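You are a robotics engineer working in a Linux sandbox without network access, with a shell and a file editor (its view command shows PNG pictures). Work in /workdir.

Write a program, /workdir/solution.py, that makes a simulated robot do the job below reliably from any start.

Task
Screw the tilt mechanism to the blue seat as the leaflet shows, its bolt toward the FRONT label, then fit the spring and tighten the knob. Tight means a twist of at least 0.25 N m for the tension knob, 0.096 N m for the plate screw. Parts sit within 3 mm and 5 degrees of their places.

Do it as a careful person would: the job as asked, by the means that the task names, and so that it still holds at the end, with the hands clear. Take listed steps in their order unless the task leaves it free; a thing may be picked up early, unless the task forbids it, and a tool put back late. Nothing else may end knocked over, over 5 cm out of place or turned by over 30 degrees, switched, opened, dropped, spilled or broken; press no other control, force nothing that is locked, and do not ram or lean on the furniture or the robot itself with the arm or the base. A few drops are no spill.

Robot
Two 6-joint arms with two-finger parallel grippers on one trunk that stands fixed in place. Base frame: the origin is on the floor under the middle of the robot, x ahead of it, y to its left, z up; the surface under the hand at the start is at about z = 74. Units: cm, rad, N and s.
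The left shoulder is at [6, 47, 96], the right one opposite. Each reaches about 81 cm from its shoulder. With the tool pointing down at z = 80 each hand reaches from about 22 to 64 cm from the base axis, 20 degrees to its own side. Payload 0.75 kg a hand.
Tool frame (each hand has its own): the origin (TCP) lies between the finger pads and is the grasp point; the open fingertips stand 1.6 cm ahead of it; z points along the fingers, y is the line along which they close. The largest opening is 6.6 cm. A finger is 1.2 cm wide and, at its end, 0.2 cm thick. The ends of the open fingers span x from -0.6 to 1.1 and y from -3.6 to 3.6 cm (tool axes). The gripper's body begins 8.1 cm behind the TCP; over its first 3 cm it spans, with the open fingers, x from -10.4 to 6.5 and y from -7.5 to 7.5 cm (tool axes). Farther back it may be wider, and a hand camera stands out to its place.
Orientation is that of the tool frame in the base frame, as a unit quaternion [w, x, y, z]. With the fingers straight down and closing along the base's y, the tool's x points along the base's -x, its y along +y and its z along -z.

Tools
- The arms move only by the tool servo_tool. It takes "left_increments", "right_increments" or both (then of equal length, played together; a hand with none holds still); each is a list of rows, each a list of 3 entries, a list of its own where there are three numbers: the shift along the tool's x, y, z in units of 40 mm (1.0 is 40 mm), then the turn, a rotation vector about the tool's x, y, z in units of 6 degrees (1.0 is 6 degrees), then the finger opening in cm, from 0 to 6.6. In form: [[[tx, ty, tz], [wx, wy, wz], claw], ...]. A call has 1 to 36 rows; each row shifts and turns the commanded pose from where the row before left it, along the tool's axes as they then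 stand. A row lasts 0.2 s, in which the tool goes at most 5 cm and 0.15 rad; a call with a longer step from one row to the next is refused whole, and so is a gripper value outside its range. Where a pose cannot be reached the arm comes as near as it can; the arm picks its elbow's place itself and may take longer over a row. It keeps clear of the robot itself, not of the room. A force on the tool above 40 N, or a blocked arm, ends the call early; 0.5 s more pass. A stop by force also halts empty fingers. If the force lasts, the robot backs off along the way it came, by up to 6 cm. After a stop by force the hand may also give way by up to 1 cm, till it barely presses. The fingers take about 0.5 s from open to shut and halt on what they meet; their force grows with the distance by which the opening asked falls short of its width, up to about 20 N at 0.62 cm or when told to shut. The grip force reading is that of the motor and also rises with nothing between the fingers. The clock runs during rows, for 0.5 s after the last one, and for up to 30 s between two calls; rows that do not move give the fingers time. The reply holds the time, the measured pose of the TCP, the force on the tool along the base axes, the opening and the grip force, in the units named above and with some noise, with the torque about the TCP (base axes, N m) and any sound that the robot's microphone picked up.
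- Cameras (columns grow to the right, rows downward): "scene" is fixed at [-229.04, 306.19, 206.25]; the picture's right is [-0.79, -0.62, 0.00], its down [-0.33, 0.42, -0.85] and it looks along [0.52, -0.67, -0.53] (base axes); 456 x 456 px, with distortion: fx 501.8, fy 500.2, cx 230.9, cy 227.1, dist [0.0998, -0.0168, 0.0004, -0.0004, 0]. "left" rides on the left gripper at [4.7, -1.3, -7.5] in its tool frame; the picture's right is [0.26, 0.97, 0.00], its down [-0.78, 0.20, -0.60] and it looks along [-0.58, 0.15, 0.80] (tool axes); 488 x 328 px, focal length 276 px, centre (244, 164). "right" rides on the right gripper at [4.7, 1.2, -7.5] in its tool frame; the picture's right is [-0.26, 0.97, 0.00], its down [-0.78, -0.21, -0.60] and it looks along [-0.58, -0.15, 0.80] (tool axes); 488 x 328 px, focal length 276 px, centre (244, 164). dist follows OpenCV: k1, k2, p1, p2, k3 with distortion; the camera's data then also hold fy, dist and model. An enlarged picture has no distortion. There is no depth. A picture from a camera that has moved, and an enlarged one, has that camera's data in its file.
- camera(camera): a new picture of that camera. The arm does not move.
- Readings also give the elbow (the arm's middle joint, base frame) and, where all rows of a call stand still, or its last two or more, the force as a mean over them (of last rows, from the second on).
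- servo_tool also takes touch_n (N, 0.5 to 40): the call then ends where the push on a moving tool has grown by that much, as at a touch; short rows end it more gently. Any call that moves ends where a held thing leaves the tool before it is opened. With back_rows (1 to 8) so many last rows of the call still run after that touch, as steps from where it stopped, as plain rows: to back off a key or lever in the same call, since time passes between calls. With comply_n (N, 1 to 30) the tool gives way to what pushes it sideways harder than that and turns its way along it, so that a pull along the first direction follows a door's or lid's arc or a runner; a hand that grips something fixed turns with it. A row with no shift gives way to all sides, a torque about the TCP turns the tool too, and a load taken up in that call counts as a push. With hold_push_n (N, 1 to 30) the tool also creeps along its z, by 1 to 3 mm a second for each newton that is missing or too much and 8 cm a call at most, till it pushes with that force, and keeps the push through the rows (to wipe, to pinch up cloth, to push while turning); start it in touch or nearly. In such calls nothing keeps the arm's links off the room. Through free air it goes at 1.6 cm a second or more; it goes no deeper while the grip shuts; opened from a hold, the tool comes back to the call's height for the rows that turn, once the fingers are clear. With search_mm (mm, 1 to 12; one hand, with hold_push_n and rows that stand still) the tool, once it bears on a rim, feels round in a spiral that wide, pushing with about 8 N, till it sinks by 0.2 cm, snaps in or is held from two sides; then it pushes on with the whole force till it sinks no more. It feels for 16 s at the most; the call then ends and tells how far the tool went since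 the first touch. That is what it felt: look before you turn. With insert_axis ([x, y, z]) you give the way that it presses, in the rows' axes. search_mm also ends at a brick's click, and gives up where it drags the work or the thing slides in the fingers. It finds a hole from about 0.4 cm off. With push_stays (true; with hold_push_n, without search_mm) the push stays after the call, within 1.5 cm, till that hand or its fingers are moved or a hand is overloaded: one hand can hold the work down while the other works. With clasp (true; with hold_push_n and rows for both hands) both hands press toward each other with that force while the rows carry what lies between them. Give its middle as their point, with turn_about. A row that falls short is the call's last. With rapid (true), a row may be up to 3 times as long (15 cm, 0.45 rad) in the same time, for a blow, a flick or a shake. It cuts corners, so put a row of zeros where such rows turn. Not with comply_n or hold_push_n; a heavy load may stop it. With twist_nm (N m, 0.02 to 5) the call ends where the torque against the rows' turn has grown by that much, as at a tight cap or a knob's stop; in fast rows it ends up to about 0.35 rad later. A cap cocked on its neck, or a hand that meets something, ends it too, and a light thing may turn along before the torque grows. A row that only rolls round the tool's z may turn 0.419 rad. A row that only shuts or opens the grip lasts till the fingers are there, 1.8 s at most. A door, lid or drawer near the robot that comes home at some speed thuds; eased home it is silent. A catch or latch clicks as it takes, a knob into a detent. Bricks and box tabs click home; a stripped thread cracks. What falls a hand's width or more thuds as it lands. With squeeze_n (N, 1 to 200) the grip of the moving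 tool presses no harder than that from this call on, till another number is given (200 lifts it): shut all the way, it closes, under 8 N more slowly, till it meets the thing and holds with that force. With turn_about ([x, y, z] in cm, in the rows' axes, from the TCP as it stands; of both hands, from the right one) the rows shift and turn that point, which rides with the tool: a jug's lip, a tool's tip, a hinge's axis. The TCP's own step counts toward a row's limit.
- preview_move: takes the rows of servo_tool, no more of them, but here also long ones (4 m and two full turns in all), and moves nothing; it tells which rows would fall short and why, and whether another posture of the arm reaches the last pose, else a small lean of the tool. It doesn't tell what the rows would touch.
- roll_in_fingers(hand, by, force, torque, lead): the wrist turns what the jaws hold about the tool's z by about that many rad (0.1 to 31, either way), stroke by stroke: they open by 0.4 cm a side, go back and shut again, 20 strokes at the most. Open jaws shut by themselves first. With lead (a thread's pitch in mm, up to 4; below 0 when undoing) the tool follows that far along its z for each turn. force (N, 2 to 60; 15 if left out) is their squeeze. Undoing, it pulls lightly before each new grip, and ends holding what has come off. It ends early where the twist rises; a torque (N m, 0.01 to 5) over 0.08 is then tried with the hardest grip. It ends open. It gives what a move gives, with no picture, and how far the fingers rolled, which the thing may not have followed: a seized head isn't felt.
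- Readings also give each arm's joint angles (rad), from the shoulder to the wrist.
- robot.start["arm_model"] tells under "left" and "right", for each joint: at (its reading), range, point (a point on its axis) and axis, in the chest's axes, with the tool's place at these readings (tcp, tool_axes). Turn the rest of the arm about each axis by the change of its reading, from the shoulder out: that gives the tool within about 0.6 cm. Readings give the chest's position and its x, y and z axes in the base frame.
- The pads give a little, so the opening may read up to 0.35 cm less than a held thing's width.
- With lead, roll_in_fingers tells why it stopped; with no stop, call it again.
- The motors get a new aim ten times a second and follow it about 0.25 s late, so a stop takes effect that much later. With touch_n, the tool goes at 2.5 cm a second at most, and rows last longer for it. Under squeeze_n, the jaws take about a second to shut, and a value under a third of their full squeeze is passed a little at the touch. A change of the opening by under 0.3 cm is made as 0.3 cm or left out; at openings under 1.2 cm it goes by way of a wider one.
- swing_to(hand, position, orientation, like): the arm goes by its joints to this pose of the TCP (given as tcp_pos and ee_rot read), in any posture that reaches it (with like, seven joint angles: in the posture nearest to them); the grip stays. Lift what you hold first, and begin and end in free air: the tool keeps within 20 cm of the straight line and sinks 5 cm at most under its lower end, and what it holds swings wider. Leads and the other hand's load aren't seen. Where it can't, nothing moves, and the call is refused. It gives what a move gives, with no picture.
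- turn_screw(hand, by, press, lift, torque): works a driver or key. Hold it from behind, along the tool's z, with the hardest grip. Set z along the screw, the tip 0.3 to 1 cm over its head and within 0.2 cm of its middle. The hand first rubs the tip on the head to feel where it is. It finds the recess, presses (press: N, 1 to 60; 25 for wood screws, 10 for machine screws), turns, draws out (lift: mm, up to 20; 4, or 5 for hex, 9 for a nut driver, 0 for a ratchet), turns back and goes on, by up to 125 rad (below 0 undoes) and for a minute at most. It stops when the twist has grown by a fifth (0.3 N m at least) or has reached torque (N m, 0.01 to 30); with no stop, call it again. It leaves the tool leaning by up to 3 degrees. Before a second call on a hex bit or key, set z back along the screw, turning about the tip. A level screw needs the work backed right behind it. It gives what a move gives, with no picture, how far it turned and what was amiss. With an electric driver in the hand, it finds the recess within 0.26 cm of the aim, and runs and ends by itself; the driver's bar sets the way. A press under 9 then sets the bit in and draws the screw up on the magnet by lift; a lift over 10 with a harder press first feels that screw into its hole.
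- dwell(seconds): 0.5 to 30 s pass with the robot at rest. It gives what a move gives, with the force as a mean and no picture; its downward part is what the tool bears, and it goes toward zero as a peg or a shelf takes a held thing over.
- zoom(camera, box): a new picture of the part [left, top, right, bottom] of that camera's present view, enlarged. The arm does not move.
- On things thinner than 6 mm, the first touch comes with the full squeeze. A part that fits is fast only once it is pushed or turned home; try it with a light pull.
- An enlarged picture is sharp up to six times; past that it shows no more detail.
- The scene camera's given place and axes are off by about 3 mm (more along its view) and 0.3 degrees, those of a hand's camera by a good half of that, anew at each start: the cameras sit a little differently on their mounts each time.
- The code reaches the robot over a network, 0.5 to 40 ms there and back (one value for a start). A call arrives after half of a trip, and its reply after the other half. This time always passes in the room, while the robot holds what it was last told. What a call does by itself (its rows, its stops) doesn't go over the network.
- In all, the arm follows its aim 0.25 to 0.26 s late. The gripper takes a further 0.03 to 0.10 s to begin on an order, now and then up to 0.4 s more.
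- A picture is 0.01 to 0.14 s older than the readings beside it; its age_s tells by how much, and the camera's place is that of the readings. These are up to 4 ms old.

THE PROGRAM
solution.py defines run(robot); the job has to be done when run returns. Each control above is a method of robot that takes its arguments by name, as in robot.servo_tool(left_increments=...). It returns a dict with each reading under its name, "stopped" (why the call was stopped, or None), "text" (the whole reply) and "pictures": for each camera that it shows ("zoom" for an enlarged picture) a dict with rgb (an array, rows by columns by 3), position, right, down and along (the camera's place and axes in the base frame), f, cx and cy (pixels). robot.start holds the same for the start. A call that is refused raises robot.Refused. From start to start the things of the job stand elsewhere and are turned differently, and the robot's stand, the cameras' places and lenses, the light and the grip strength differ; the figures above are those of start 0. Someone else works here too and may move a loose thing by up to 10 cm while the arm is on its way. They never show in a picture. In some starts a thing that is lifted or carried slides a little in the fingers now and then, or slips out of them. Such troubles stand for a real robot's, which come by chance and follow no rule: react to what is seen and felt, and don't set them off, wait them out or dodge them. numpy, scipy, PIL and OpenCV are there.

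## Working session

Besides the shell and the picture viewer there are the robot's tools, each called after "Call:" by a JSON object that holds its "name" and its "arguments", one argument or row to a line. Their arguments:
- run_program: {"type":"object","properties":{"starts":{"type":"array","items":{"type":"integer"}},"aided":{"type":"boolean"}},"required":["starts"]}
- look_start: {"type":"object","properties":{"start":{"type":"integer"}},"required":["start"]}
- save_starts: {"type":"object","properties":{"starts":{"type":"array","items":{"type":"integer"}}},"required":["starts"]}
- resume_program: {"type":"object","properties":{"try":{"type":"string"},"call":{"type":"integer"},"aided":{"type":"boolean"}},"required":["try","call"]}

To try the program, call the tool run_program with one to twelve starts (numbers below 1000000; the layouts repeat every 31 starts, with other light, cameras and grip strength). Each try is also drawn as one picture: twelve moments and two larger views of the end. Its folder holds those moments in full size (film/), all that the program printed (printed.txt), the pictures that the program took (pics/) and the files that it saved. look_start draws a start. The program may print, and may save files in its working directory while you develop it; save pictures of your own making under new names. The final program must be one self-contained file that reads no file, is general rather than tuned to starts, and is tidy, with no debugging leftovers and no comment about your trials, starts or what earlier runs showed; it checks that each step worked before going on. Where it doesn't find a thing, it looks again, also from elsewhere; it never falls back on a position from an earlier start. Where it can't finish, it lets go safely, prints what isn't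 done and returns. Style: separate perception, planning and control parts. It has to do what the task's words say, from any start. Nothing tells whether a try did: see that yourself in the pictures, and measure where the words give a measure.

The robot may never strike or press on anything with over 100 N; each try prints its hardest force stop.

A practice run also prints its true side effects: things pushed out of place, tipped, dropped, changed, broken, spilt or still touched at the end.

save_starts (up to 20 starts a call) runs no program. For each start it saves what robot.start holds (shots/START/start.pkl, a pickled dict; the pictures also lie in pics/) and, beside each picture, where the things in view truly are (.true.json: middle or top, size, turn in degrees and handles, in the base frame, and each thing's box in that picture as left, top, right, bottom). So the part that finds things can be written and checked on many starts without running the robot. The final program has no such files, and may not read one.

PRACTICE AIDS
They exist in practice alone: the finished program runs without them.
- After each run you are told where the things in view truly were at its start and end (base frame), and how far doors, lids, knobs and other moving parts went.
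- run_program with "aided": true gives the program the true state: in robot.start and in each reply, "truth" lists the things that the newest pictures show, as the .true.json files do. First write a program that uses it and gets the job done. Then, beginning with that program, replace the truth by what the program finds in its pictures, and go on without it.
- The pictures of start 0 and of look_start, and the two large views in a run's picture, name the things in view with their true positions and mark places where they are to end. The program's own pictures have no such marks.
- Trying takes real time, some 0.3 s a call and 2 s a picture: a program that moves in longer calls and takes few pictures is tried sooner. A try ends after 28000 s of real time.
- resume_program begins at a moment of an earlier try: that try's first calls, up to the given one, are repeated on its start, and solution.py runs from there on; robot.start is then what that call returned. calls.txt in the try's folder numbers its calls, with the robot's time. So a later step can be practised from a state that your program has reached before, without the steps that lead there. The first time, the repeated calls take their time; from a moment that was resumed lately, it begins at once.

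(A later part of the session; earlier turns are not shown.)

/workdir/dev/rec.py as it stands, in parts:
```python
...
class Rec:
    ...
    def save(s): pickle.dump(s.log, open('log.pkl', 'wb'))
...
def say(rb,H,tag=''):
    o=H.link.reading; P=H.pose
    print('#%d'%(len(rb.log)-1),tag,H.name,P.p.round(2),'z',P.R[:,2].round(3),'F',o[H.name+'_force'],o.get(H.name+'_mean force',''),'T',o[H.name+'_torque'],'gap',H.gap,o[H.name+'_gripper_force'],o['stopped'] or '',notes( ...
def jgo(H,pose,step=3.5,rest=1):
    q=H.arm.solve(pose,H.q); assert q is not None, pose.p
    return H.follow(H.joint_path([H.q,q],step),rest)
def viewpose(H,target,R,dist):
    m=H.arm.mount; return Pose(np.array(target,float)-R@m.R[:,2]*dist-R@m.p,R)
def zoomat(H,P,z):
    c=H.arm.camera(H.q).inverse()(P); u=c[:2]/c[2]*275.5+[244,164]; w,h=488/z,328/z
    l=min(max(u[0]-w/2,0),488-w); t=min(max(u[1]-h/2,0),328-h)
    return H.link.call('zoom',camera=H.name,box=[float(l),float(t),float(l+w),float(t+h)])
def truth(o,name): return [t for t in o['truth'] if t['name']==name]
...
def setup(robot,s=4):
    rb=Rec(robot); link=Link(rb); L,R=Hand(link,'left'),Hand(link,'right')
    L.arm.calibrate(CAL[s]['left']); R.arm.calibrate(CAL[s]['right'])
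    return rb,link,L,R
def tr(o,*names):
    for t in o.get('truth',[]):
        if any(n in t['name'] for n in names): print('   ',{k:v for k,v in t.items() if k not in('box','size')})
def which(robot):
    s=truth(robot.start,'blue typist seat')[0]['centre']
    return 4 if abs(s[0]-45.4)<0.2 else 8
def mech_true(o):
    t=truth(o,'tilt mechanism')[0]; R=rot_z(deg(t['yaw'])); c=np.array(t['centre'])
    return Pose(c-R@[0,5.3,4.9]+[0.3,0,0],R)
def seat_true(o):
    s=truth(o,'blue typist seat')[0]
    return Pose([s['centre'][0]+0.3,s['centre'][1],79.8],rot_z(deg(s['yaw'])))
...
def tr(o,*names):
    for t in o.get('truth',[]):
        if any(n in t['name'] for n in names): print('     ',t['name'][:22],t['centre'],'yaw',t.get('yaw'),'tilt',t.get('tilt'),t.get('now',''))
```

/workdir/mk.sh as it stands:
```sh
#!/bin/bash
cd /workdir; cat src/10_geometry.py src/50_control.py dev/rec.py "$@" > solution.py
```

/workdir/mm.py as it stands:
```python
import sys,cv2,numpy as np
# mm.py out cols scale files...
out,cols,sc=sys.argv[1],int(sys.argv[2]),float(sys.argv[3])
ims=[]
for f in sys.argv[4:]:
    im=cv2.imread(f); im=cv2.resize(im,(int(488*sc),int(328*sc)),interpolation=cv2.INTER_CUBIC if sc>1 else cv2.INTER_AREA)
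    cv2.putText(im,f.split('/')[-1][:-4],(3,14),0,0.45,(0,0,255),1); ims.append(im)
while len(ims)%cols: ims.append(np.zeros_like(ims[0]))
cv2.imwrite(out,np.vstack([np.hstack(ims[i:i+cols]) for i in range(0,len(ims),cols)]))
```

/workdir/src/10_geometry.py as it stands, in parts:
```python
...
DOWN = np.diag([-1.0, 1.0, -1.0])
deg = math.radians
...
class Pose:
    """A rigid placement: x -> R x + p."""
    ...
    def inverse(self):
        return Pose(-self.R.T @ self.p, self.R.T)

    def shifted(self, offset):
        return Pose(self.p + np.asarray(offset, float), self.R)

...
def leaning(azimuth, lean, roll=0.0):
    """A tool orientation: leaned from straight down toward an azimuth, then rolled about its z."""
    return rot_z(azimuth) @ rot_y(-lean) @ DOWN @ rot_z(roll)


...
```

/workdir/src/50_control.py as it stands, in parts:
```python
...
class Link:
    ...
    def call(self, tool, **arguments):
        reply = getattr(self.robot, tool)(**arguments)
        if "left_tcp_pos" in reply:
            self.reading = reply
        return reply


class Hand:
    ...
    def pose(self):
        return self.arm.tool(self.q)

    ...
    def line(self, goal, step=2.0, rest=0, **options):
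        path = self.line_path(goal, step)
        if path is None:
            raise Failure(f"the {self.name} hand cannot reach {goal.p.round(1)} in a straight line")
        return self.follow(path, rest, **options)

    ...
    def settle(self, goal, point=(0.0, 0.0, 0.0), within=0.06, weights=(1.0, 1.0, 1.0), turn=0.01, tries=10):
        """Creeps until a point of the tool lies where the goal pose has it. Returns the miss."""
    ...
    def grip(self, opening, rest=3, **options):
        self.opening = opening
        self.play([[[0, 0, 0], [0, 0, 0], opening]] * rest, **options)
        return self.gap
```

```bash
cd /workdir && for d in $(ls -d runs/* | tail -2); do echo $d; cat $d/printed.txt | cut -c1-230; done
```

```text
runs/014_start4
[38.54  36.354 74.   ]
#7 grip left [38.78 36.05 76.36] z [ 0.071 -0.573 -0.816] F [-2.1, 0.8, 3.8] [-2.81, 0.81, 3.39] T [-0.1, 0.21, -0.03] gap 5.57 33.2  
[0.334 0.201 2.358]
#8 lift 1.5 left [38.34 36.21 77.37] z [ 0.06  -0.568 -0.821] F [3.2, -0.2, -14.8] [3.0, 0.14, -14.31] T [0.08, 0.05, 0.05] gap 5.57 32.9  
      tilt mechanism [43.2, 37.1, 79.8] yaw -82.0 tilt 1 
#10 lift 1.5 left [38.16 36.19 78.79] z [ 0.056 -0.57  -0.82 ] F [3.1, -0.5, -14.1] [3.18, -0.13, -14.12] T [0.09, 0.08, 0.08] gap 5.57 32.8  
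      tilt mechanism [43.0, 37.1, 81.2] yaw -83.0 tilt 1 
#12 lift 0 left [38.09 36.2  78.92] z [ 0.057 -0.571 -0.819] F [2.0, -0.7, -13.0] [2.45, -0.1, -13.41] T [0.04, 0.08, 0.01] gap 5.57 33.2  
      tilt mechanism [43.0, 37.1, 81.4] yaw -83.0 tilt 1 
#14 lift -1.5 left [38.24 36.27 77.45] z [ 0.061 -0.565 -0.823] F [-2.5, -0.7, -8.0] [-1.96, 0.32, -7.82] T [0.03, 0.11, -0.05] gap 5.57 33.1  
      tilt mechanism [43.1, 37.2, 79.9] yaw -83.0 tilt 1 
#16 lift 2 left [38.17 36.24 79.3 ] z [ 0.053 -0.566 -0.822] F [2.7, 0.4, -13.8] [2.62, 0.03, -13.53] T [0.1, 0.08, 0.08] gap 5.57 32.8  
      tilt mechanism [43.0, 37.1, 81.7] yaw -83.0 tilt 1 
#18 lift -2 left [38.31 36.18 77.5 ] z [ 0.064 -0.564 -0.823] F [-0.6, -0.1, -9.3] [-1.5, 0.21, -8.11] T [-0.01, 0.16, -0.03] gap 5.57 33.3  
      tilt mechanism [43.2, 37.1, 80.0] yaw -83.0 tilt 1 
#20 lift 3 left [38.18 36.29 80.4 ] z [ 0.055 -0.568 -0.821] F [3.2, -1.0, -12.9] [2.97, -0.21, -13.39] T [0.1, 0.08, 0.08] gap 5.57 33.6  
      tilt mechanism [43.0, 37.2, 82.8] yaw -83.0 tilt 1 
#31 grip left [38.6  35.64 76.28] z [ 0.003 -0.001 -1.   ] F [0.4, -0.4, 3.4] [1.14, 0.02, 2.73] T [-0.15, 0.02, 0.0] gap 5.57 32.4  
[0.536 0.077 2.277]
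#32 lift 1.5 left [38.   35.83 77.08] z [-0.025  0.013 -1.   ] F [1.2, 0.6, -13.5] [0.76, -0.34, -13.84] T [-0.01, 0.03, 0.02] gap 5.57 32.9  
      tilt mechanism [42.8, 37.1, 79.6] yaw -82.0 tilt 1 
#34 lift 1.5 left [37.98 35.88 78.63] z [-0.024  0.014 -1.   ] F [1.2, -0.7, -14.0] [1.34, -0.39, -13.62] T [0.01, 0.09, 0.01] gap 5.57 33.0  
      tilt mechanism [42.8, 37.1, 81.2] yaw -82.0 tilt 1 
#36 lift 0 left [38.15 35.81 78.87] z [-0.017  0.01  -1.   ] F [1.6, -0.9, -12.4] [1.48, -0.52, -13.25] T [0.02, 0.09, 0.02] gap 5.57 31.8  
      tilt mechanism [43.0, 37.1, 81.4] yaw -82.0 tilt 1 
#38 lift -1.5 left [38.14 35.82 77.29] z [-0.012  0.009 -1.   ] F [-0.3, 0.2, -8.4] [-0.17, 0.28, -8.2] T [0.04, 0.13, 0.01] gap 5.57 33.3  
      tilt mechanism [43.0, 37.1, 79.8] yaw -82.0 tilt 1 
#40 lift 2 left [37.87 35.86 79.  ] z [-0.024  0.009 -1.   ] F [1.0, -0.2, -14.0] [0.46, -0.22, -13.2] T [-0.04, 0.05, 0.0] gap 5.57 33.2  
      tilt mechanism [42.7, 37.1, 81.5] yaw -82.0 tilt 1 
#42 lift -2 left [38.08 35.76 77.43] z [-0.018  0.007 -1.   ] F [0.7, -0.1, -8.8] [0.45, -0.11, -8.66] T [0.08, 0.19, -0.01] gap 5.57 33.4  
      tilt mechanism [42.9, 37.0, 80.0] yaw -82.0 tilt 1 
#44 lift 3 left [37.82 35.89 80.11] z [-0.028  0.011 -1.   ] F [0.8, -0.1, -12.8] [0.25, -0.04, -13.51] T [0.02, 0.03, -0.04] gap 5.57 33.3  
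      tilt mechanism [42.7, 37.1, 82.6] yaw -82.0 tilt 2 
#57 grip left [38.79 36.13 76.36] z [ 0.055 -0.341 -0.939] F [0.6, 1.3, 8.3] [0.79, 1.07, 7.01] T [0.09, 0.64, -0.27] gap 5.57 32.5  
[0.048 0.135 2.363]
#58 lift 1.5 left [38.36 36.27 77.34] z [ 0.037 -0.334 -0.942] F [2.5, 0.0, -13.5] [3.42, -0.43, -13.9] T [0.07, 0.04, 0.03] gap 5.57 33.2  
      tilt mechanism [43.3, 37.1, 79.8] yaw -82.0 tilt 1 
#60 lift 1.5 left [38.28 36.31 78.77] z [ 0.033 -0.333 -0.942] F [0.6, 0.4, -12.7] [1.4, -0.54, -13.6] T [0.05, 0.04, 0.02] gap 5.57 32.7  
      tilt mechanism [43.2, 37.1, 81.2] yaw -82.0 tilt 1 
#62 lift 0 left [38.43 36.3  79.  ] z [ 0.038 -0.334 -0.942] F [1.9, -0.3, -12.5] [1.3, -0.27, -13.44] T [0.06, 0.08, 0.02] gap 5.57 33.3  
      tilt mechanism [43.3, 37.1, 81.5] yaw -82.0 tilt 1 
#64 lift -1.5 left [38.45 36.28 77.45] z [ 0.046 -0.335 -0.941] F [0.2, 0.4, -9.1] [0.1, -0.01, -8.58] T [0.04, 0.05, 0.04] gap 5.57 32.7  
      tilt mechanism [43.3, 37.1, 79.9] yaw -82.0 tilt 0 
#66 lift 2 left [38.27 36.37 79.29] z [ 0.033 -0.334 -0.942] F [1.1, 0.0, -14.1] [0.43, -0.23, -13.6] T [0.05, 0.09, 0.03] gap 5.57 33.1  
      tilt mechanism [43.2, 37.2, 81.7] yaw -82.0 tilt 1 
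#68 lift -2 left [38.43 36.32 77.54] z [ 0.042 -0.337 -0.941] F [0.8, 0.8, -8.1] [0.72, -0.12, -8.22] T [0.02, 0.18, -0.1] gap 5.57 32.8  
      tilt mechanism [43.3, 37.1, 80.0] yaw -82.0 tilt 1 
#70 lift 3 left [38.32 36.38 80.5 ] z [ 0.045 -0.335 -0.941] F [1.9, -0.2, -13.5] [2.07, -0.17, -12.94] T [0.06, 0.04, 0.06] gap 5.57 33.6  
      tilt mechanism [43.2, 37.2, 83.0] yaw -81.0 tilt 1 
runs/014_start8
[41.359 36.362 74.   ]
#7 grip left [41.34 36.09 76.25] z [ 0.173 -0.545 -0.821] F [-5.1, -0.6, 3.8] [-4.51, -0.49, 2.98] T [-0.04, -0.32, 0.29] gap 5.59 22.2  
[ 0.256 -0.101  2.249]
#8 lift 1.5 left [40.93 36.24 77.09] z [ 0.159 -0.538 -0.828] F [2.9, -1.2, -14.4] [3.24, -0.55, -14.21] T [0.07, 0.06, 0.07] gap 5.59 22.4  
      tilt mechanism [45.7, 38.2, 79.7] yaw -72.0 tilt 1 
#10 lift 1.5 left [40.89 36.23 78.51] z [ 0.16  -0.539 -0.827] F [2.6, -0.2, -14.3] [3.53, -0.49, -14.24] T [0.06, 0.08, 0.08] gap 5.59 22.2  
      tilt mechanism [45.6, 38.2, 81.1] yaw -72.0 tilt 1 
#12 lift 0 left [40.78 36.2  78.64] z [ 0.159 -0.541 -0.826] F [2.1, -0.3, -13.1] [2.53, -0.32, -13.64] T [0.05, 0.05, 0.06] gap 5.59 22.3  
      tilt mechanism [45.5, 38.2, 81.2] yaw -72.0 tilt 1 
#14 lift -1.5 left [40.8  36.22 77.17] z [ 0.156 -0.539 -0.828] F [-2.7, 0.4, -7.7] [-2.37, 0.28, -7.82] T [-0.05, 0.15, -0.13] gap 5.59 21.8  
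      tilt mechanism [45.6, 38.2, 79.7] yaw -72.0 tilt 1 
#16 lift 2 left [40.88 36.26 79.05] z [ 0.156 -0.538 -0.828] F [2.1, -0.1, -13.9] [3.05, -0.23, -14.0] T [0.09, 0.05, 0.09] gap 5.59 22.0  
      tilt mechanism [45.6, 38.2, 81.6] yaw -72.0 tilt 1 
#18 lift -2 left [40.88 36.31 77.17] z [ 0.16  -0.539 -0.827] F [-3.1, 0.4, -7.2] [-2.19, 0.08, -8.28] T [-0.02, 0.16, -0.1] gap 5.59 22.0  
      tilt mechanism [45.6, 38.3, 79.7] yaw -72.0 tilt 1 
#20 lift 3 left [40.88 36.4  80.07] z [ 0.156 -0.538 -0.828] F [2.4, -0.3, -13.8] [2.74, -0.15, -13.38] T [0.08, 0.06, 0.08] gap 5.59 21.8  
      tilt mechanism [45.6, 38.4, 82.6] yaw -72.0 tilt 1 
#33 grip left [41.62 35.69 76.13] z [ 0.    -0.002 -1.   ] F [-1.7, 0.4, 4.2] [-0.24, 0.14, 3.21] T [0.0, -0.48, 0.04] gap 5.59 22.0  
[ 0.466 -0.085  2.127]
#34 lift 1.5 left [41.19 35.79 76.91] z [-0.02   0.005 -1.   ] F [1.7, -0.5, -13.1] [2.1, -0.54, -13.87] T [-0.03, -0.01, 0.01] gap 5.59 21.4  
      tilt mechanism [45.9, 37.9, 79.6] yaw -72.0 tilt 1 
#36 lift 1.5 left [41.06 35.82 78.31] z [-0.024  0.006 -1.   ] F [2.6, -1.1, -13.6] [1.92, -0.58, -13.79] T [-0.02, -0.01, -0.02] gap 5.59 22.0  
      tilt mechanism [45.8, 38.0, 81.0] yaw -72.0 tilt 1 
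#38 lift 0 left [41.21 35.79 78.54] z [-0.019  0.005 -1.   ] F [1.3, -0.5, -12.3] [1.5, -0.58, -13.32] T [-0.03, 0.05, 0.05] gap 5.59 22.2  
      tilt mechanism [45.9, 37.9, 81.3] yaw -72.0 tilt 1 
#40 lift -1.5 left [41.11 35.79 77.05] z [-0.015  0.007 -1.   ] F [0.3, -0.9, -9.6] [0.52, -0.04, -8.71] T [0.0, 0.24, 0.03] gap 5.59 21.3  
      tilt mechanism [45.8, 38.0, 79.8] yaw -72.0 tilt 0 
#42 lift 2 left [40.84 35.95 78.64] z [-0.028  0.011 -1.   ] F [1.5, -0.7, -13.9] [-0.08, -0.01, -13.36] T [-0.01, -0.01, 0.0] gap 5.59 22.2  
      tilt mechanism [45.5, 38.1, 81.3] yaw -72.0 tilt 1 
#44 lift -2 left [41.08 35.85 76.91] z [-0.02   0.007 -1.   ] F [-0.2, 0.3, -8.0] [0.34, 0.28, -8.55] T [0.06, 0.21, 0.0] gap 5.59 22.0  
      tilt mechanism [45.8, 38.0, 79.6] yaw -72.0 tilt 1 
#46 lift 3 left [40.86 35.96 79.58] z [-0.023  0.009 -1.   ] F [0.4, 0.2, -14.4] [0.66, -0.41, -13.38] T [-0.06, -0.05, 0.02] gap 5.59 21.9  
      tilt mechanism [45.5, 38.1, 82.3] yaw -72.0 tilt 1 
#59 grip left [41.67 35.9  76.19] z [ 0.105 -0.325 -0.94 ] F [-6.5, 2.2, 7.8] [-4.89, 2.03, 7.04] T [-0.09, 0.05, 0.01] gap 5.59 21.6  
[ 0.122 -0.135  2.195]
#60 lift 1.5 left [41.26 35.99 77.07] z [ 0.088 -0.32  -0.943] F [3.1, -1.1, -13.7] [3.49, -0.85, -14.08] T [0.02, 0.01, 0.05] gap 5.59 22.2  
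      tilt mechanism [46.1, 37.8, 79.7] yaw -73.0 tilt 1 
#62 lift 1.5 left [40.97 36.05 78.43] z [ 0.073 -0.32  -0.945] F [-0.1, -0.7, -13.9] [0.16, -0.25, -13.98] T [0.02, 0.03, 0.08] gap 5.59 22.1  
      tilt mechanism [45.8, 37.8, 81.0] yaw -73.0 tilt 1 
#64 lift 0 left [41.28 36.03 78.75] z [ 0.082 -0.322 -0.943] F [0.6, -0.3, -12.8] [0.53, -0.31, -13.24] T [-0.01, 0.07, 0.0] gap 5.59 21.9  
      tilt mechanism [46.1, 37.8, 81.3] yaw -73.0 tilt 1 
#66 lift -1.5 left [41.29 36.04 77.28] z [ 0.089 -0.322 -0.943] F [1.1, -0.8, -7.7] [0.57, 0.21, -8.43] T [0.01, 0.2, -0.04] gap 5.59 22.0  
      tilt mechanism [46.1, 37.8, 79.9] yaw -72.0 tilt 1 
#68 lift 2 left [41.16 36.1  79.05] z [ 0.085 -0.318 -0.944] F [2.1, -0.4, -13.9] [1.68, -0.19, -13.58] T [0.05, 0.0, 0.03] gap 5.59 21.6  
      tilt mechanism [46.0, 37.9, 81.6] yaw -72.0 tilt 1 
#70 lift -2 left [41.18 35.99 77.22] z [ 0.088 -0.324 -0.942] F [-0.3, 0.3, -8.2] [0.41, -0.11, -8.18] T [0.02, 0.13, 0.01] gap 5.59 22.2  
      tilt mechanism [46.0, 37.8, 79.8] yaw -72.0 tilt 1 
#72 lift 3 left [41.07 36.1  79.91] z [ 0.077 -0.32  -0.944] F [0.4, 0.2, -14.0] [0.4, -0.3, -13.6] T [0.04, 0.03, 0.04] gap 5.59 22.1  
      tilt mechanism [45.9, 37.9, 82.5] yaw -73.0 tilt 1 
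```

```bash
cd /workdir && cat > dev/e8.py <<'EOF'
def run(robot):
    rb,link,L,R=setup(robot,which(robot))
    try:
        M=mech_true(robot.start); S=seat_true(robot.start)
        def grasp(M):
            G=Pose([0.3,0,2.2],leaning(0,deg(25)))
            g=M@G; jgo(L,g.shifted([0,0,10]))
            L.line(g.shifted([0,0,4])); L.settle(g.shifted([0,0,4]),within=0.12,tries=3)
            L.line(g,1.0)
            L.grip(0,squeeze_n=200); say(rb,L,'grip')
            return M.inverse()@L.pose
        G=grasp(M)
        L.line(L.pose.shifted([0,0,1.5]),0.25,rest=3)
        for sq in (18,15,12,10,8,7,6,5):
            L.grip(0,rest=8,squeeze_n=sq); say(rb,L,'sq %d'%sq); o=link.call('camera',camera='left'); tr(o,'mech')
            if truth(o,'tilt mechanism')[0]['centre'][2]<79: break
        L.grip(6.6,squeeze_n=200); L.line(L.pose.shifted([0,0,6])); M=mech_true(link.call('camera',camera='left'))
        G=grasp(M)
        o=L.line(L.pose.shifted([0,0,1.5]),0.25); say(rb,L,'lift')
        o=L.line(L.pose.shifted([0,0,6.5]),0.7); say(rb,L,'lift'); tr(link.call('camera',camera='left'),'mech')
        if o['stopped']: return
        g=S@G; o=L.line(g.shifted([0,0,2]),1.0); say(rb,L,'over'); tr(link.call('camera',camera='left'),'mech'); print(g.p)
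        if o['stopped']: return
        jgo(R,viewpose(R,S.p,leaning(deg(40),deg(0)),42)); tr(link.call('camera',camera='right'),'mech')
        L.settle(g.shifted([0,0,0.7]),within=0.08,tries=6); say(rb,L); tr(link.call('camera',camera='right'),'mech')
        L.line(L.pose.shifted([0,0,-1.5]),0.3,rest=3); say(rb,L); tr(link.call('camera',camera='right'),'mech')
        L.grip(6.6); say(rb,L)
        L.line(L.pose.shifted([0,0,10])); tr(link.call('camera',camera='right'),'mech','seat')
        for a in (-1,1):
            for b in (-1,1): zoomat(R,S([a*10.5,b*7.5,0]),6)
    finally:
        rb.save()
EOF
./mk.sh dev/e8.py
```

```text
(no output)
```

Call:
{"name": "run_program", "arguments": {
  "starts": [4,8],
  "aided": true
}}

```text
start 4: the program ran to its end; ended at 57 s after 48 calls; force stops 1, the hardest at 40 N; side effects: none; picture: runs/015_start4/film.png
truly, at the start (base frame, cm): blue typist seat middle [45.4, 1.0, 76.9], turned -89.0 degrees; tilt mechanism middle [43.5, 37.0, 78.9], turned -83.0 degrees; tension spring middle [40.5, -26.6, 76.0], turned -73.0 degrees; tension knob middle [39.0, -35.8, 76.4], turned -82.0 degrees; electric cross screwdriver middle [50.1, -34.8, 89.9], turned -127.0 degrees; way bar (green end pushed in: it drives in; red: o middle [49.7, -34.5, 84.8], slid to 0.5 (shut -0.5, open 0.5); cross screwdriver middle [55.2, -28.2, 84.1], turned -127.0 degrees; screw block middle [26.7, -27.7, 75.0], turned -78.0 degrees; tool block middle [52.7, -31.5, 77.5], turned -127.0 degrees
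truly, at the end (base frame, cm): blue typist seat middle [45.4, 1.0, 76.9], turned -89.0 degrees; tilt mechanism middle [51.4, 4.9, 84.7], turned -87.0 degrees; tension spring middle [40.5, -26.6, 76.0], turned -73.0 degrees; tension knob middle [39.0, -35.8, 76.4], turned -82.0 degrees; cross screwdriver middle [55.2, -28.2, 84.1], turned -127.0 degrees; leaflet middle [76.6, 5.3, 87.3], turned -92.0 degrees; electric cross screwdriver middle [50.1, -34.8, 89.9], turned -127.0 degrees; tool block middle [52.7, -31.5, 77.5], turned -127.0 degrees; way bar (green end pushed in: it drives in; red: o middle [49.7, -34.5, 84.8], slid to 0.5 (shut -0.5, open 0.5); screw block middle [26.7, -27.7, 75.0], turned -78.0 degrees; electric cross screwdriver shaft middle [50.1, -34.9, 79.5], turned to 0.0 degrees (shut 0.0, open 360.0)
truly, parts that move: way bar (green end pushed in: it drives in; red: o slides from -5 (shut) to 5 (open) mm: 5 at the start, 5 to 5 on the way, 5 at the end; electric cross screwdriver shaft turns from 0 (shut) to 360 (open) degrees: 0 at the start, 0 to 0 on the way, 0 at the end
#6 grip left [38.67 35.95 76.17] z [ 0.05  -0.42  -0.906] F [-3.0, -0.4, 4.3] [-2.95, 0.47, 4.28] T [-0.19, -0.44, 0.17] gap 5.57 33.3  
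#8 sq 18 left [38.01 36.16 76.99] z [ 0.026 -0.416 -0.909] F [2.5, -0.8, -13.9] [2.94, -0.38, -13.73] T [0.08, 0.03, 0.01] gap 5.59 17.7  
      tilt mechanism [42.9, 37.2, 79.6] yaw -83.0 tilt 1 
#10 sq 15 left [37.99 36.16 77.02] z [ 0.026 -0.416 -0.909] F [2.9, -0.5, -13.1] [2.72, -0.28, -13.44] T [0.07, 0.11, -0.01] gap 5.59 16.6  
      tilt mechanism [42.9, 37.2, 79.6] yaw -83.0 tilt 1 
#12 sq 12 left [38.04 36.19 77.02] z [ 0.029 -0.414 -0.91 ] F [3.0, -0.6, -13.7] [2.52, -0.17, -12.98] T [0.09, 0.05, 0.03] gap 5.59 13.3  
      tilt mechanism [42.9, 37.0, 79.5] yaw -83.0 tilt 3 
#14 sq 10 left [38.05 36.2  77.07] z [ 0.031 -0.417 -0.908] F [1.9, 0.4, -11.4] [1.83, -0.19, -11.32] T [0.03, -0.11, 0.02] gap 5.59 10.4  
      tilt mechanism [42.9, 37.2, 78.9] yaw -83.0 tilt 1 
#24 grip left [38.07 36.23 76.18] z [ 0.054 -0.421 -0.905] F [-2.8, 3.4, 8.7] [-3.55, 1.22, 6.25] T [-0.06, 0.49, -0.26] gap 5.57 32.9  
#25 lift left [37.61 36.33 76.92] z [ 0.04  -0.417 -0.908] F [3.5, -0.1, -13.7]  T [0.09, 0.08, 0.07] gap 5.57 33.0  
#26 lift left [37.29 36.48 83.41] z [ 0.035 -0.413 -0.91 ] F [2.0, 0.1, -13.3]  T [0.07, 0.01, 0.07] gap 5.57 33.0  
      tilt mechanism [42.2, 37.4, 85.6] yaw -83.0 tilt 2 
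#29 over left [46.77  1.61 83.78] z [ 0.02  -0.403 -0.915] F [-5.0, 6.6, -4.6]  T [0.0, 0.07, 0.04] gap 5.59 32.2  
      tilt mechanism [51.5, 5.6, 84.7] yaw -86.0 tilt 0 
[45.797  0.664 81.976]
      tilt mechanism [51.5, 5.5, 84.7] yaw -86.0 tilt 0 
#38  left [46.78  1.03 83.54] z [ 0.03  -0.438 -0.898] F [9.4, 4.2, 23.7]  T [0.02, -0.22, 0.13] gap 5.59 32.1  
      tilt mechanism [51.5, 4.9, 84.7] yaw -87.0 tilt 0 
#40  left [46.67  0.86 82.19] z [ 0.033 -0.444 -0.895] F [11.3, 4.0, 22.9] [10.52, 3.07, 24.72] T [0.1, 0.07, 0.13] gap 5.59 32.3  
      tilt mechanism [51.4, 4.9, 84.7] yaw -87.0 tilt 0 
#42  left [46.64  0.81 82.05] z [ 0.032 -0.443 -0.896] F [0.2, -0.4, -1.3] [11.27, 3.41, 24.69] T [0.02, 0.0, 0.04] gap 6.34 0.1 stopped in row 1 (left hand): the force on the tool passed its limit at 40 N (the readings are from after the stop); the commanded pose is now the measured one 
      blue typist seat [45.4, 1.0, 76.9] yaw -89.0 tilt 0 
      tilt mechanism [51.4, 4.9, 84.7] yaw -87.0 tilt 0

start 8: the program ran to its end; ended at 61 s after 52 calls; force stops 0; side effects: none; picture: runs/015_start8/film.png
truly, at the start (base frame, cm): blue typist seat middle [41.3, -1.5, 76.9], turned -93.0 degrees; tilt mechanism middle [46.1, 38.0, 78.9], turned -72.0 degrees; tension spring middle [37.7, -23.9, 76.0], turned -92.0 degrees; tension knob middle [37.1, -34.1, 76.4], turned 41.0 degrees; electric cross screwdriver middle [46.6, -41.3, 89.9], turned -93.0 degrees; way bar (green end pushed in: it drives in; red: o middle [46.1, -41.2, 84.8], slid to 0.5 (shut -0.5, open 0.5); cross screwdriver middle [47.0, -32.9, 84.1], turned -93.0 degrees; tool block middle [46.9, -37.0, 77.5], turned -93.0 degrees; screw block middle [26.6, -33.6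, 75.0], turned -78.0 degrees; leaflet middle [77.0, 3.8, 87.3], turned -94.0 degrees
truly, at the end (base frame, cm): blue typist seat middle [41.3, -1.5, 76.9], turned -93.0 degrees; tilt mechanism middle [46.7, -1.9, 84.7], turned -93.0 degrees; tension spring middle [37.7, -23.9, 76.0], turned -92.0 degrees; tension knob middle [37.1, -34.1, 76.4], turned 41.0 degrees; plate screw middle [27.7, -38.7, 76.2], turned -78.0 degrees; cross screwdriver middle [47.0, -32.9, 84.1], turned -93.0 degrees; leaflet middle [77.0, 3.8, 87.3], turned -94.0 degrees; tool block middle [46.9, -37.0, 77.5], turned -93.0 degrees; screw block middle [26.6, -33.6, 75.0], turned -78.0 degrees; electric cross screwdriver middle [46.6, -41.3, 89.9], turned -93.0 degrees; electric cross screwdriver shaft middle [46.6, -41.3, 79.5], turned to 0.0 degrees (shut 0.0, open 360.0)
truly, parts that move: way bar (green end pushed in: it drives in; red: o slides from -5 (shut) to 5 (open) mm: 5 at the start, 5 to 5 on the way, 5 at the end; electric cross screwdriver shaft turns from 0 (shut) to 360 (open) degrees: 0 at the start, 0 to 0 on the way, 0 at the end
#7 grip left [41.31 36.23 76.12] z [ 0.127 -0.398 -0.908] F [-6.8, 0.8, 9.5] [-6.31, 0.89, 9.38] T [0.05, -0.32, 0.2] gap 5.59 22.2  
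#9 sq 18 left [40.69 36.35 76.79] z [ 0.105 -0.394 -0.913] F [2.4, -1.1, -13.8] [2.78, -0.4, -13.94] T [0.04, 0.06, 0.07] gap 5.59 22.0  
      tilt mechanism [45.5, 38.2, 79.4] yaw -72.0 tilt 1 
#11 sq 15 left [40.64 36.4  76.82] z [ 0.103 -0.393 -0.914] F [0.7, -0.2, -13.7] [2.21, -0.38, -13.73] T [0.03, 0.03, 0.06] gap 5.59 12.9  
      tilt mechanism [45.5, 38.1, 79.4] yaw -72.0 tilt 2 
#13 sq 12 left [40.64 36.4  76.85] z [ 0.103 -0.394 -0.913] F [1.5, 0.4, -13.7] [1.87, -0.38, -13.21] T [0.05, 0.04, 0.05] gap 5.59 13.6  
      tilt mechanism [45.5, 38.1, 79.4] yaw -72.0 tilt 3 
#15 sq 10 left [40.64 36.42 76.88] z [ 0.104 -0.393 -0.913] F [2.2, 0.1, -12.5] [2.06, -0.21, -12.48] T [-0.01, 0.06, 0.03] gap 5.59 11.1  
      tilt mechanism [45.5, 38.2, 79.0] yaw -72.0 tilt 1 
#17 sq 8 left [40.66 36.42 76.92] z [ 0.104 -0.394 -0.913] F [0.8, 0.5, -11.0] [0.77, -0.13, -11.19] T [0.08, -0.15, 0.08] gap 5.6 9.6  
      tilt mechanism [45.4, 38.2, 78.9] yaw -72.0 tilt 1 
#28 grip left [40.76 36.28 76.23] z [ 0.127 -0.401 -0.907] F [-6.0, 1.2, 6.0] [-4.5, 1.47, 5.27] T [-0.1, -0.15, 0.1] gap 5.59 22.5  
#29 lift left [40.27 36.39 77.14] z [ 0.113 -0.396 -0.911] F [3.7, -0.4, -14.2]  T [0.06, 0.02, 0.05] gap 5.59 21.6  
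#30 lift left [40.01 36.49 83.37] z [ 0.099 -0.394 -0.914] F [0.8, 0.4, -14.0]  T [0.03, 0.01, 0.06] gap 5.59 21.8  
      tilt mechanism [44.8, 38.4, 85.9] yaw -72.0 tilt 2 
#33 over left [41.92 -0.97 82.95] z [-0.018 -0.379 -0.925] F [-4.9, 5.7, -9.7]  T [-0.03, 0.1, 0.01] gap 5.59 22.0  
      tilt mechanism [46.9, -1.0, 85.6] yaw -93.0 tilt 2 
[41.59  -1.794 82.029]
      tilt mechanism [46.9, -1.1, 85.6] yaw -93.0 tilt 2 
#42  left [41.62 -1.78 82.67] z [-0.023 -0.418 -0.908] F [-3.1, 4.2, -10.2]  T [0.0, -0.05, 0.01] gap 5.59 21.9  
      tilt mechanism [46.6, -1.7, 85.3] yaw -93.0 tilt 0 
#44  left [41.74 -1.97 82.09] z [-0.02  -0.427 -0.904] F [-2.3, 5.0, -0.2] [-3.22, 4.63, -0.81] T [0.28, 0.19, -0.09] gap 5.59 22.4  
      tilt mechanism [46.7, -1.9, 84.7] yaw -93.0 tilt 0 
#46  left [41.87 -2.23 82.17] z [-0.013 -0.439 -0.898] F [0.0, -0.6, 0.2] [0.07, 0.39, 0.16] T [0.07, 0.02, -0.04] gap 6.59 0.1  
      blue typist seat [41.3, -1.5, 76.9] yaw -93.0 tilt 0 
      tilt mechanism [46.7, -1.9, 84.7] yaw -93.0 tilt 0
```

```bash
cd /workdir && R=runs/015_start8; tail -8 $R/calls.txt; P=$R/pics; python mm.py m1.png 3 1.2 $(ls $P/*_right.png | tail -2) $(ls $P/*_zoom.png)
```

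```text
45 58.5 s camera
46 59.8 s servo_tool
47 61.3 s servo_tool
48 61.3 s camera
49 61.3 s zoom
50 61.4 s zoom
51 61.4 s zoom
52 61.4 s zoom
```

View /workdir/m1.png

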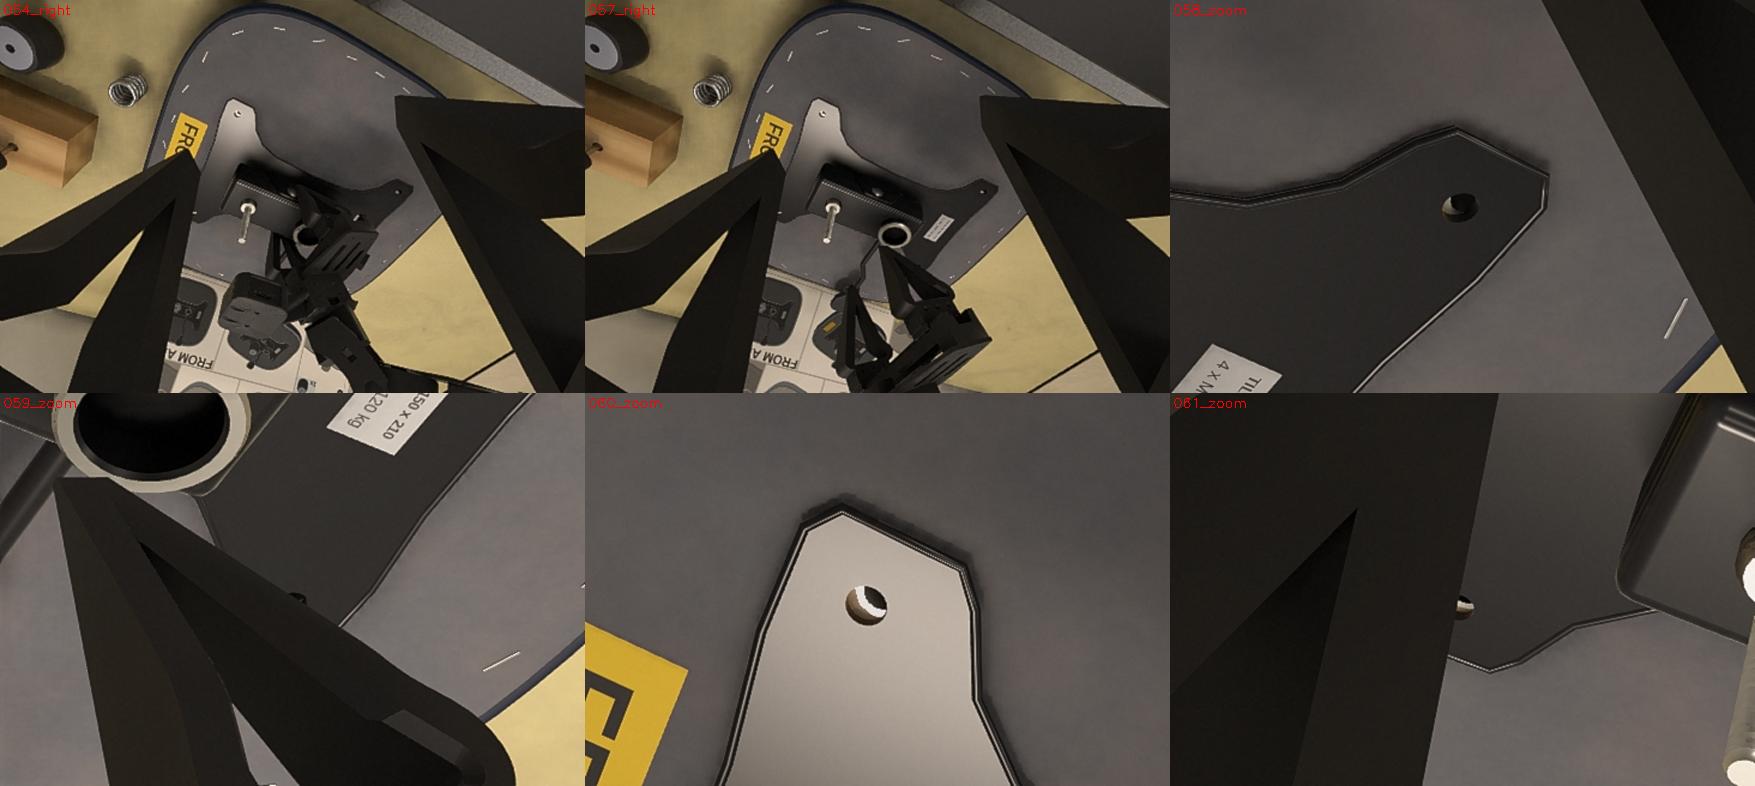

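```bash
cd /workdir && cat > dev/e9.py <<'EOF'
def run(robot):
    rb,link,L,R=setup(robot,8)
    try:
        L.opening=6.6
        jgo(L,Pose([30,35,108],DOWN))
        T=np.array([26.9,-33.6,77])
        for az,lean,d in [(0,-25,24),(50,-10,24),(-40,-15,24)]:
            jgo(R,viewpose(R,T,leaning(deg(az),deg(lean)),d)); o=link.call('camera',camera='right'); zoomat(R,T,2.4)
        tr(o,'screw')
        R.line(R.pose.shifted([0,0,12]))
        D=np.array([46.9,-41.3,92]); Rg=leaning(deg(-3),deg(60)); g=Pose(D,Rg)
        jgo(R,g.shifted(-8*Rg[:,2]+[0,0,8])); R.line(g.shifted(-6*Rg[:,2])); R.settle(g.shifted(-6*Rg[:,2]),within=0.1,tries=4); link.call('camera',camera='right')
        R.line(g,1.0); say(rb,R,'at'); link.call('camera',camera='right')
        R.grip(0); say(rb,R,'grip'); link.call('camera',camera='right')
        R.line(R.pose.shifted([0,0,1]),0.3); R.line(R.pose.shifted([0,0,9]),1.0,rest=3); say(rb,R,'lift'); tr(link.call('camera',camera='right'),'electric')
        g=Pose([30,-18,104],leaning(deg(70),deg(60))); jgo(R,g); say(rb,R)
        tip=R.pose.p-[0,0,16]
        for az,lean,d in [(-90,35,32),(-50,40,30),(-110,45,28)]:
            jgo(L,viewpose(L,tip+[0,0,5],leaning(deg(az),deg(lean)),d)); tr(link.call('camera',camera='left'),'electric'); zoomat(L,tip,4)
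    finally:
        rb.save()
EOF
./mk.sh dev/e9.py
```

```text
(no output)
```

Call:
{"name": "resume_program", "arguments": {
  "try": "runs/015_start8",
  "call": 47,
  "aided": true
}}

```text
start 8: the program ran to its end; ended at 107 s after 35 calls; force stops 0; side effects: ty drivers power is still touched; picture: runs/016_start8/film.png
truly, at the start (base frame, cm): blue typist seat middle [41.3, -1.5, 76.9], turned -93.0 degrees; tilt mechanism middle [46.1, 38.0, 78.9], turned -72.0 degrees; tension spring middle [37.7, -23.9, 76.0], turned -92.0 degrees; tension knob middle [37.1, -34.1, 76.4], turned 41.0 degrees; electric cross screwdriver middle [46.6, -41.3, 89.9], turned -93.0 degrees; way bar (green end pushed in: it drives in; red: o middle [46.1, -41.2, 84.8], slid to 0.5 (shut -0.5, open 0.5); cross screwdriver middle [47.0, -32.9, 84.1], turned -93.0 degrees; tool block middle [46.9, -37.0, 77.5], turned -93.0 degrees; screw block middle [26.6, -33.6, 75.0], turned -78.0 degrees; leaflet middle [77.0, 3.8, 87.3], turned -94.0 degrees
truly, at the end (base frame, cm): blue typist seat middle [41.3, -1.5, 76.9], turned -93.0 degrees; tilt mechanism middle [46.7, -1.9, 84.7], turned -93.0 degrees; tension spring middle [37.7, -23.9, 76.0], turned -92.0 degrees; tension knob middle [37.1, -34.1, 76.4], turned 41.0 degrees; plate screw middle [25.6, -28.4, 76.2], turned -78.0 degrees; plate screw middle [26.3, -31.8, 76.2], turned -78.0 degrees; plate screw middle [27.0, -35.3, 76.2], turned -78.0 degrees; plate screw middle [27.7, -38.7, 76.2], turned -78.0 degrees; electric cross screwdriver middle [29.8, -18.2, 102.1], turned -20.0 degrees; way bar (green end pushed in: it drives in; red: o middle [29.6, -18.6, 97.0], slid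 to 0.5 (shut -0.5, open 0.5); electric cross screwdriver shaft middle [29.8, -18.1, 91.7], turned to -0.7 degrees (shut 0.0, open 360.0); cross screwdriver middle [47.1, -32.7, 84.1], turned -98.0 degrees; screw block middle [26.6, -33.6, 75.0], turned -78.0 degrees; tool block middle [46.7, -37.1, 77.5], turned -93.0 degrees; leaflet middle [77.0, 3.8, 87.3], turned -94.0 degrees
truly, parts that move: way bar (green end pushed in: it drives in; red: o slides from -5 (shut) to 5 (open) mm: 5 at the start, 5 to 5 on the way, 5 at the end; electric cross screwdriver shaft turns from 0 (shut) to 360 (open) degrees: 0 at the start, -0.7 to 0 on the way, -0.7 at the end
      plate screw [25.6, -28.4, 76.2] yaw -78.0 tilt 0 
      plate screw [26.3, -31.8, 76.2] yaw -78.0 tilt 0 
      plate screw [27.0, -35.3, 76.2] yaw -78.0 tilt 0 
      plate screw [27.7, -38.7, 76.2] yaw -78.0 tilt 0 
      screw block [26.6, -33.6, 75.0] yaw -78.0 tilt 0 
      cross screwdriver [47.0, -32.9, 84.1] yaw -93.0 tilt 1 
      electric cross screwdr [46.6, -41.3, 89.9] yaw -93.0 tilt 0 
#19 at right [ 46.83 -41.13  91.59] z [ 0.859 -0.05  -0.51 ] F [-2.1, -1.3, 1.1]  T [0.03, 0.07, 0.03] gap 6.59 0.1  
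#21 grip right [ 46.98 -41.13  91.62] z [ 0.86  -0.045 -0.508] F [-1.9, -0.1, -0.4] [-2.06, -0.2, 0.45] T [-0.03, 0.0, -0.05] gap 4.16 22.3  
#24 lift right [ 46.56 -41.18 101.3 ] z [ 0.858 -0.042 -0.511] F [0.3, 1.4, -5.3] [0.6, 0.33, -4.9] T [-0.05, -0.05, 0.0] gap 4.16 22.0  
      electric cross screwdr [46.2, -41.3, 99.6] yaw -93.0 tilt 0 
#26  right [ 30.27 -18.13 103.87] z [ 0.302  0.808 -0.507] F [1.3, 2.2, -2.5]  T [0.0, 0.01, -0.09] gap 4.16 22.1  
      electric cross screwdr [29.9, -18.1, 102.1] yaw -20.0 tilt 1 
      electric cross screwdr [29.9, -18.1, 91.7] yaw None tilt None -0.7
      electric cross screwdr [29.8, -18.2, 102.1] yaw -20.0 tilt 1 
      electric cross screwdr [29.9, -18.1, 91.7] yaw None tilt None -0.7
      electric cross screwdr [29.8, -18.2, 102.1] yaw -20.0 tilt 1 
      electric cross screwdr [29.8, -18.1, 91.7] yaw None tilt None -0.7
```

```bash
cd /workdir && R=runs/016_start8; tail -3 $R/calls.txt; P=$R/pics; ls $P | grep png | tr '\n' ' '; python mm.py m1.png 4 1.0 $(ls $P/*.png | tail -16)
```

```text
80 106.7 s servo_tool
81 106.7 s camera
82 106.8 s zoom
061_right.png 062_zoom.png 065_right.png 066_zoom.png 068_right.png 069_zoom.png 079_right.png 082_right.png 084_right.png 088_right.png 092_left.png 093_zoom.png 095_left.png 096_zoom.png 099_left.png 100_zoom.png 
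```

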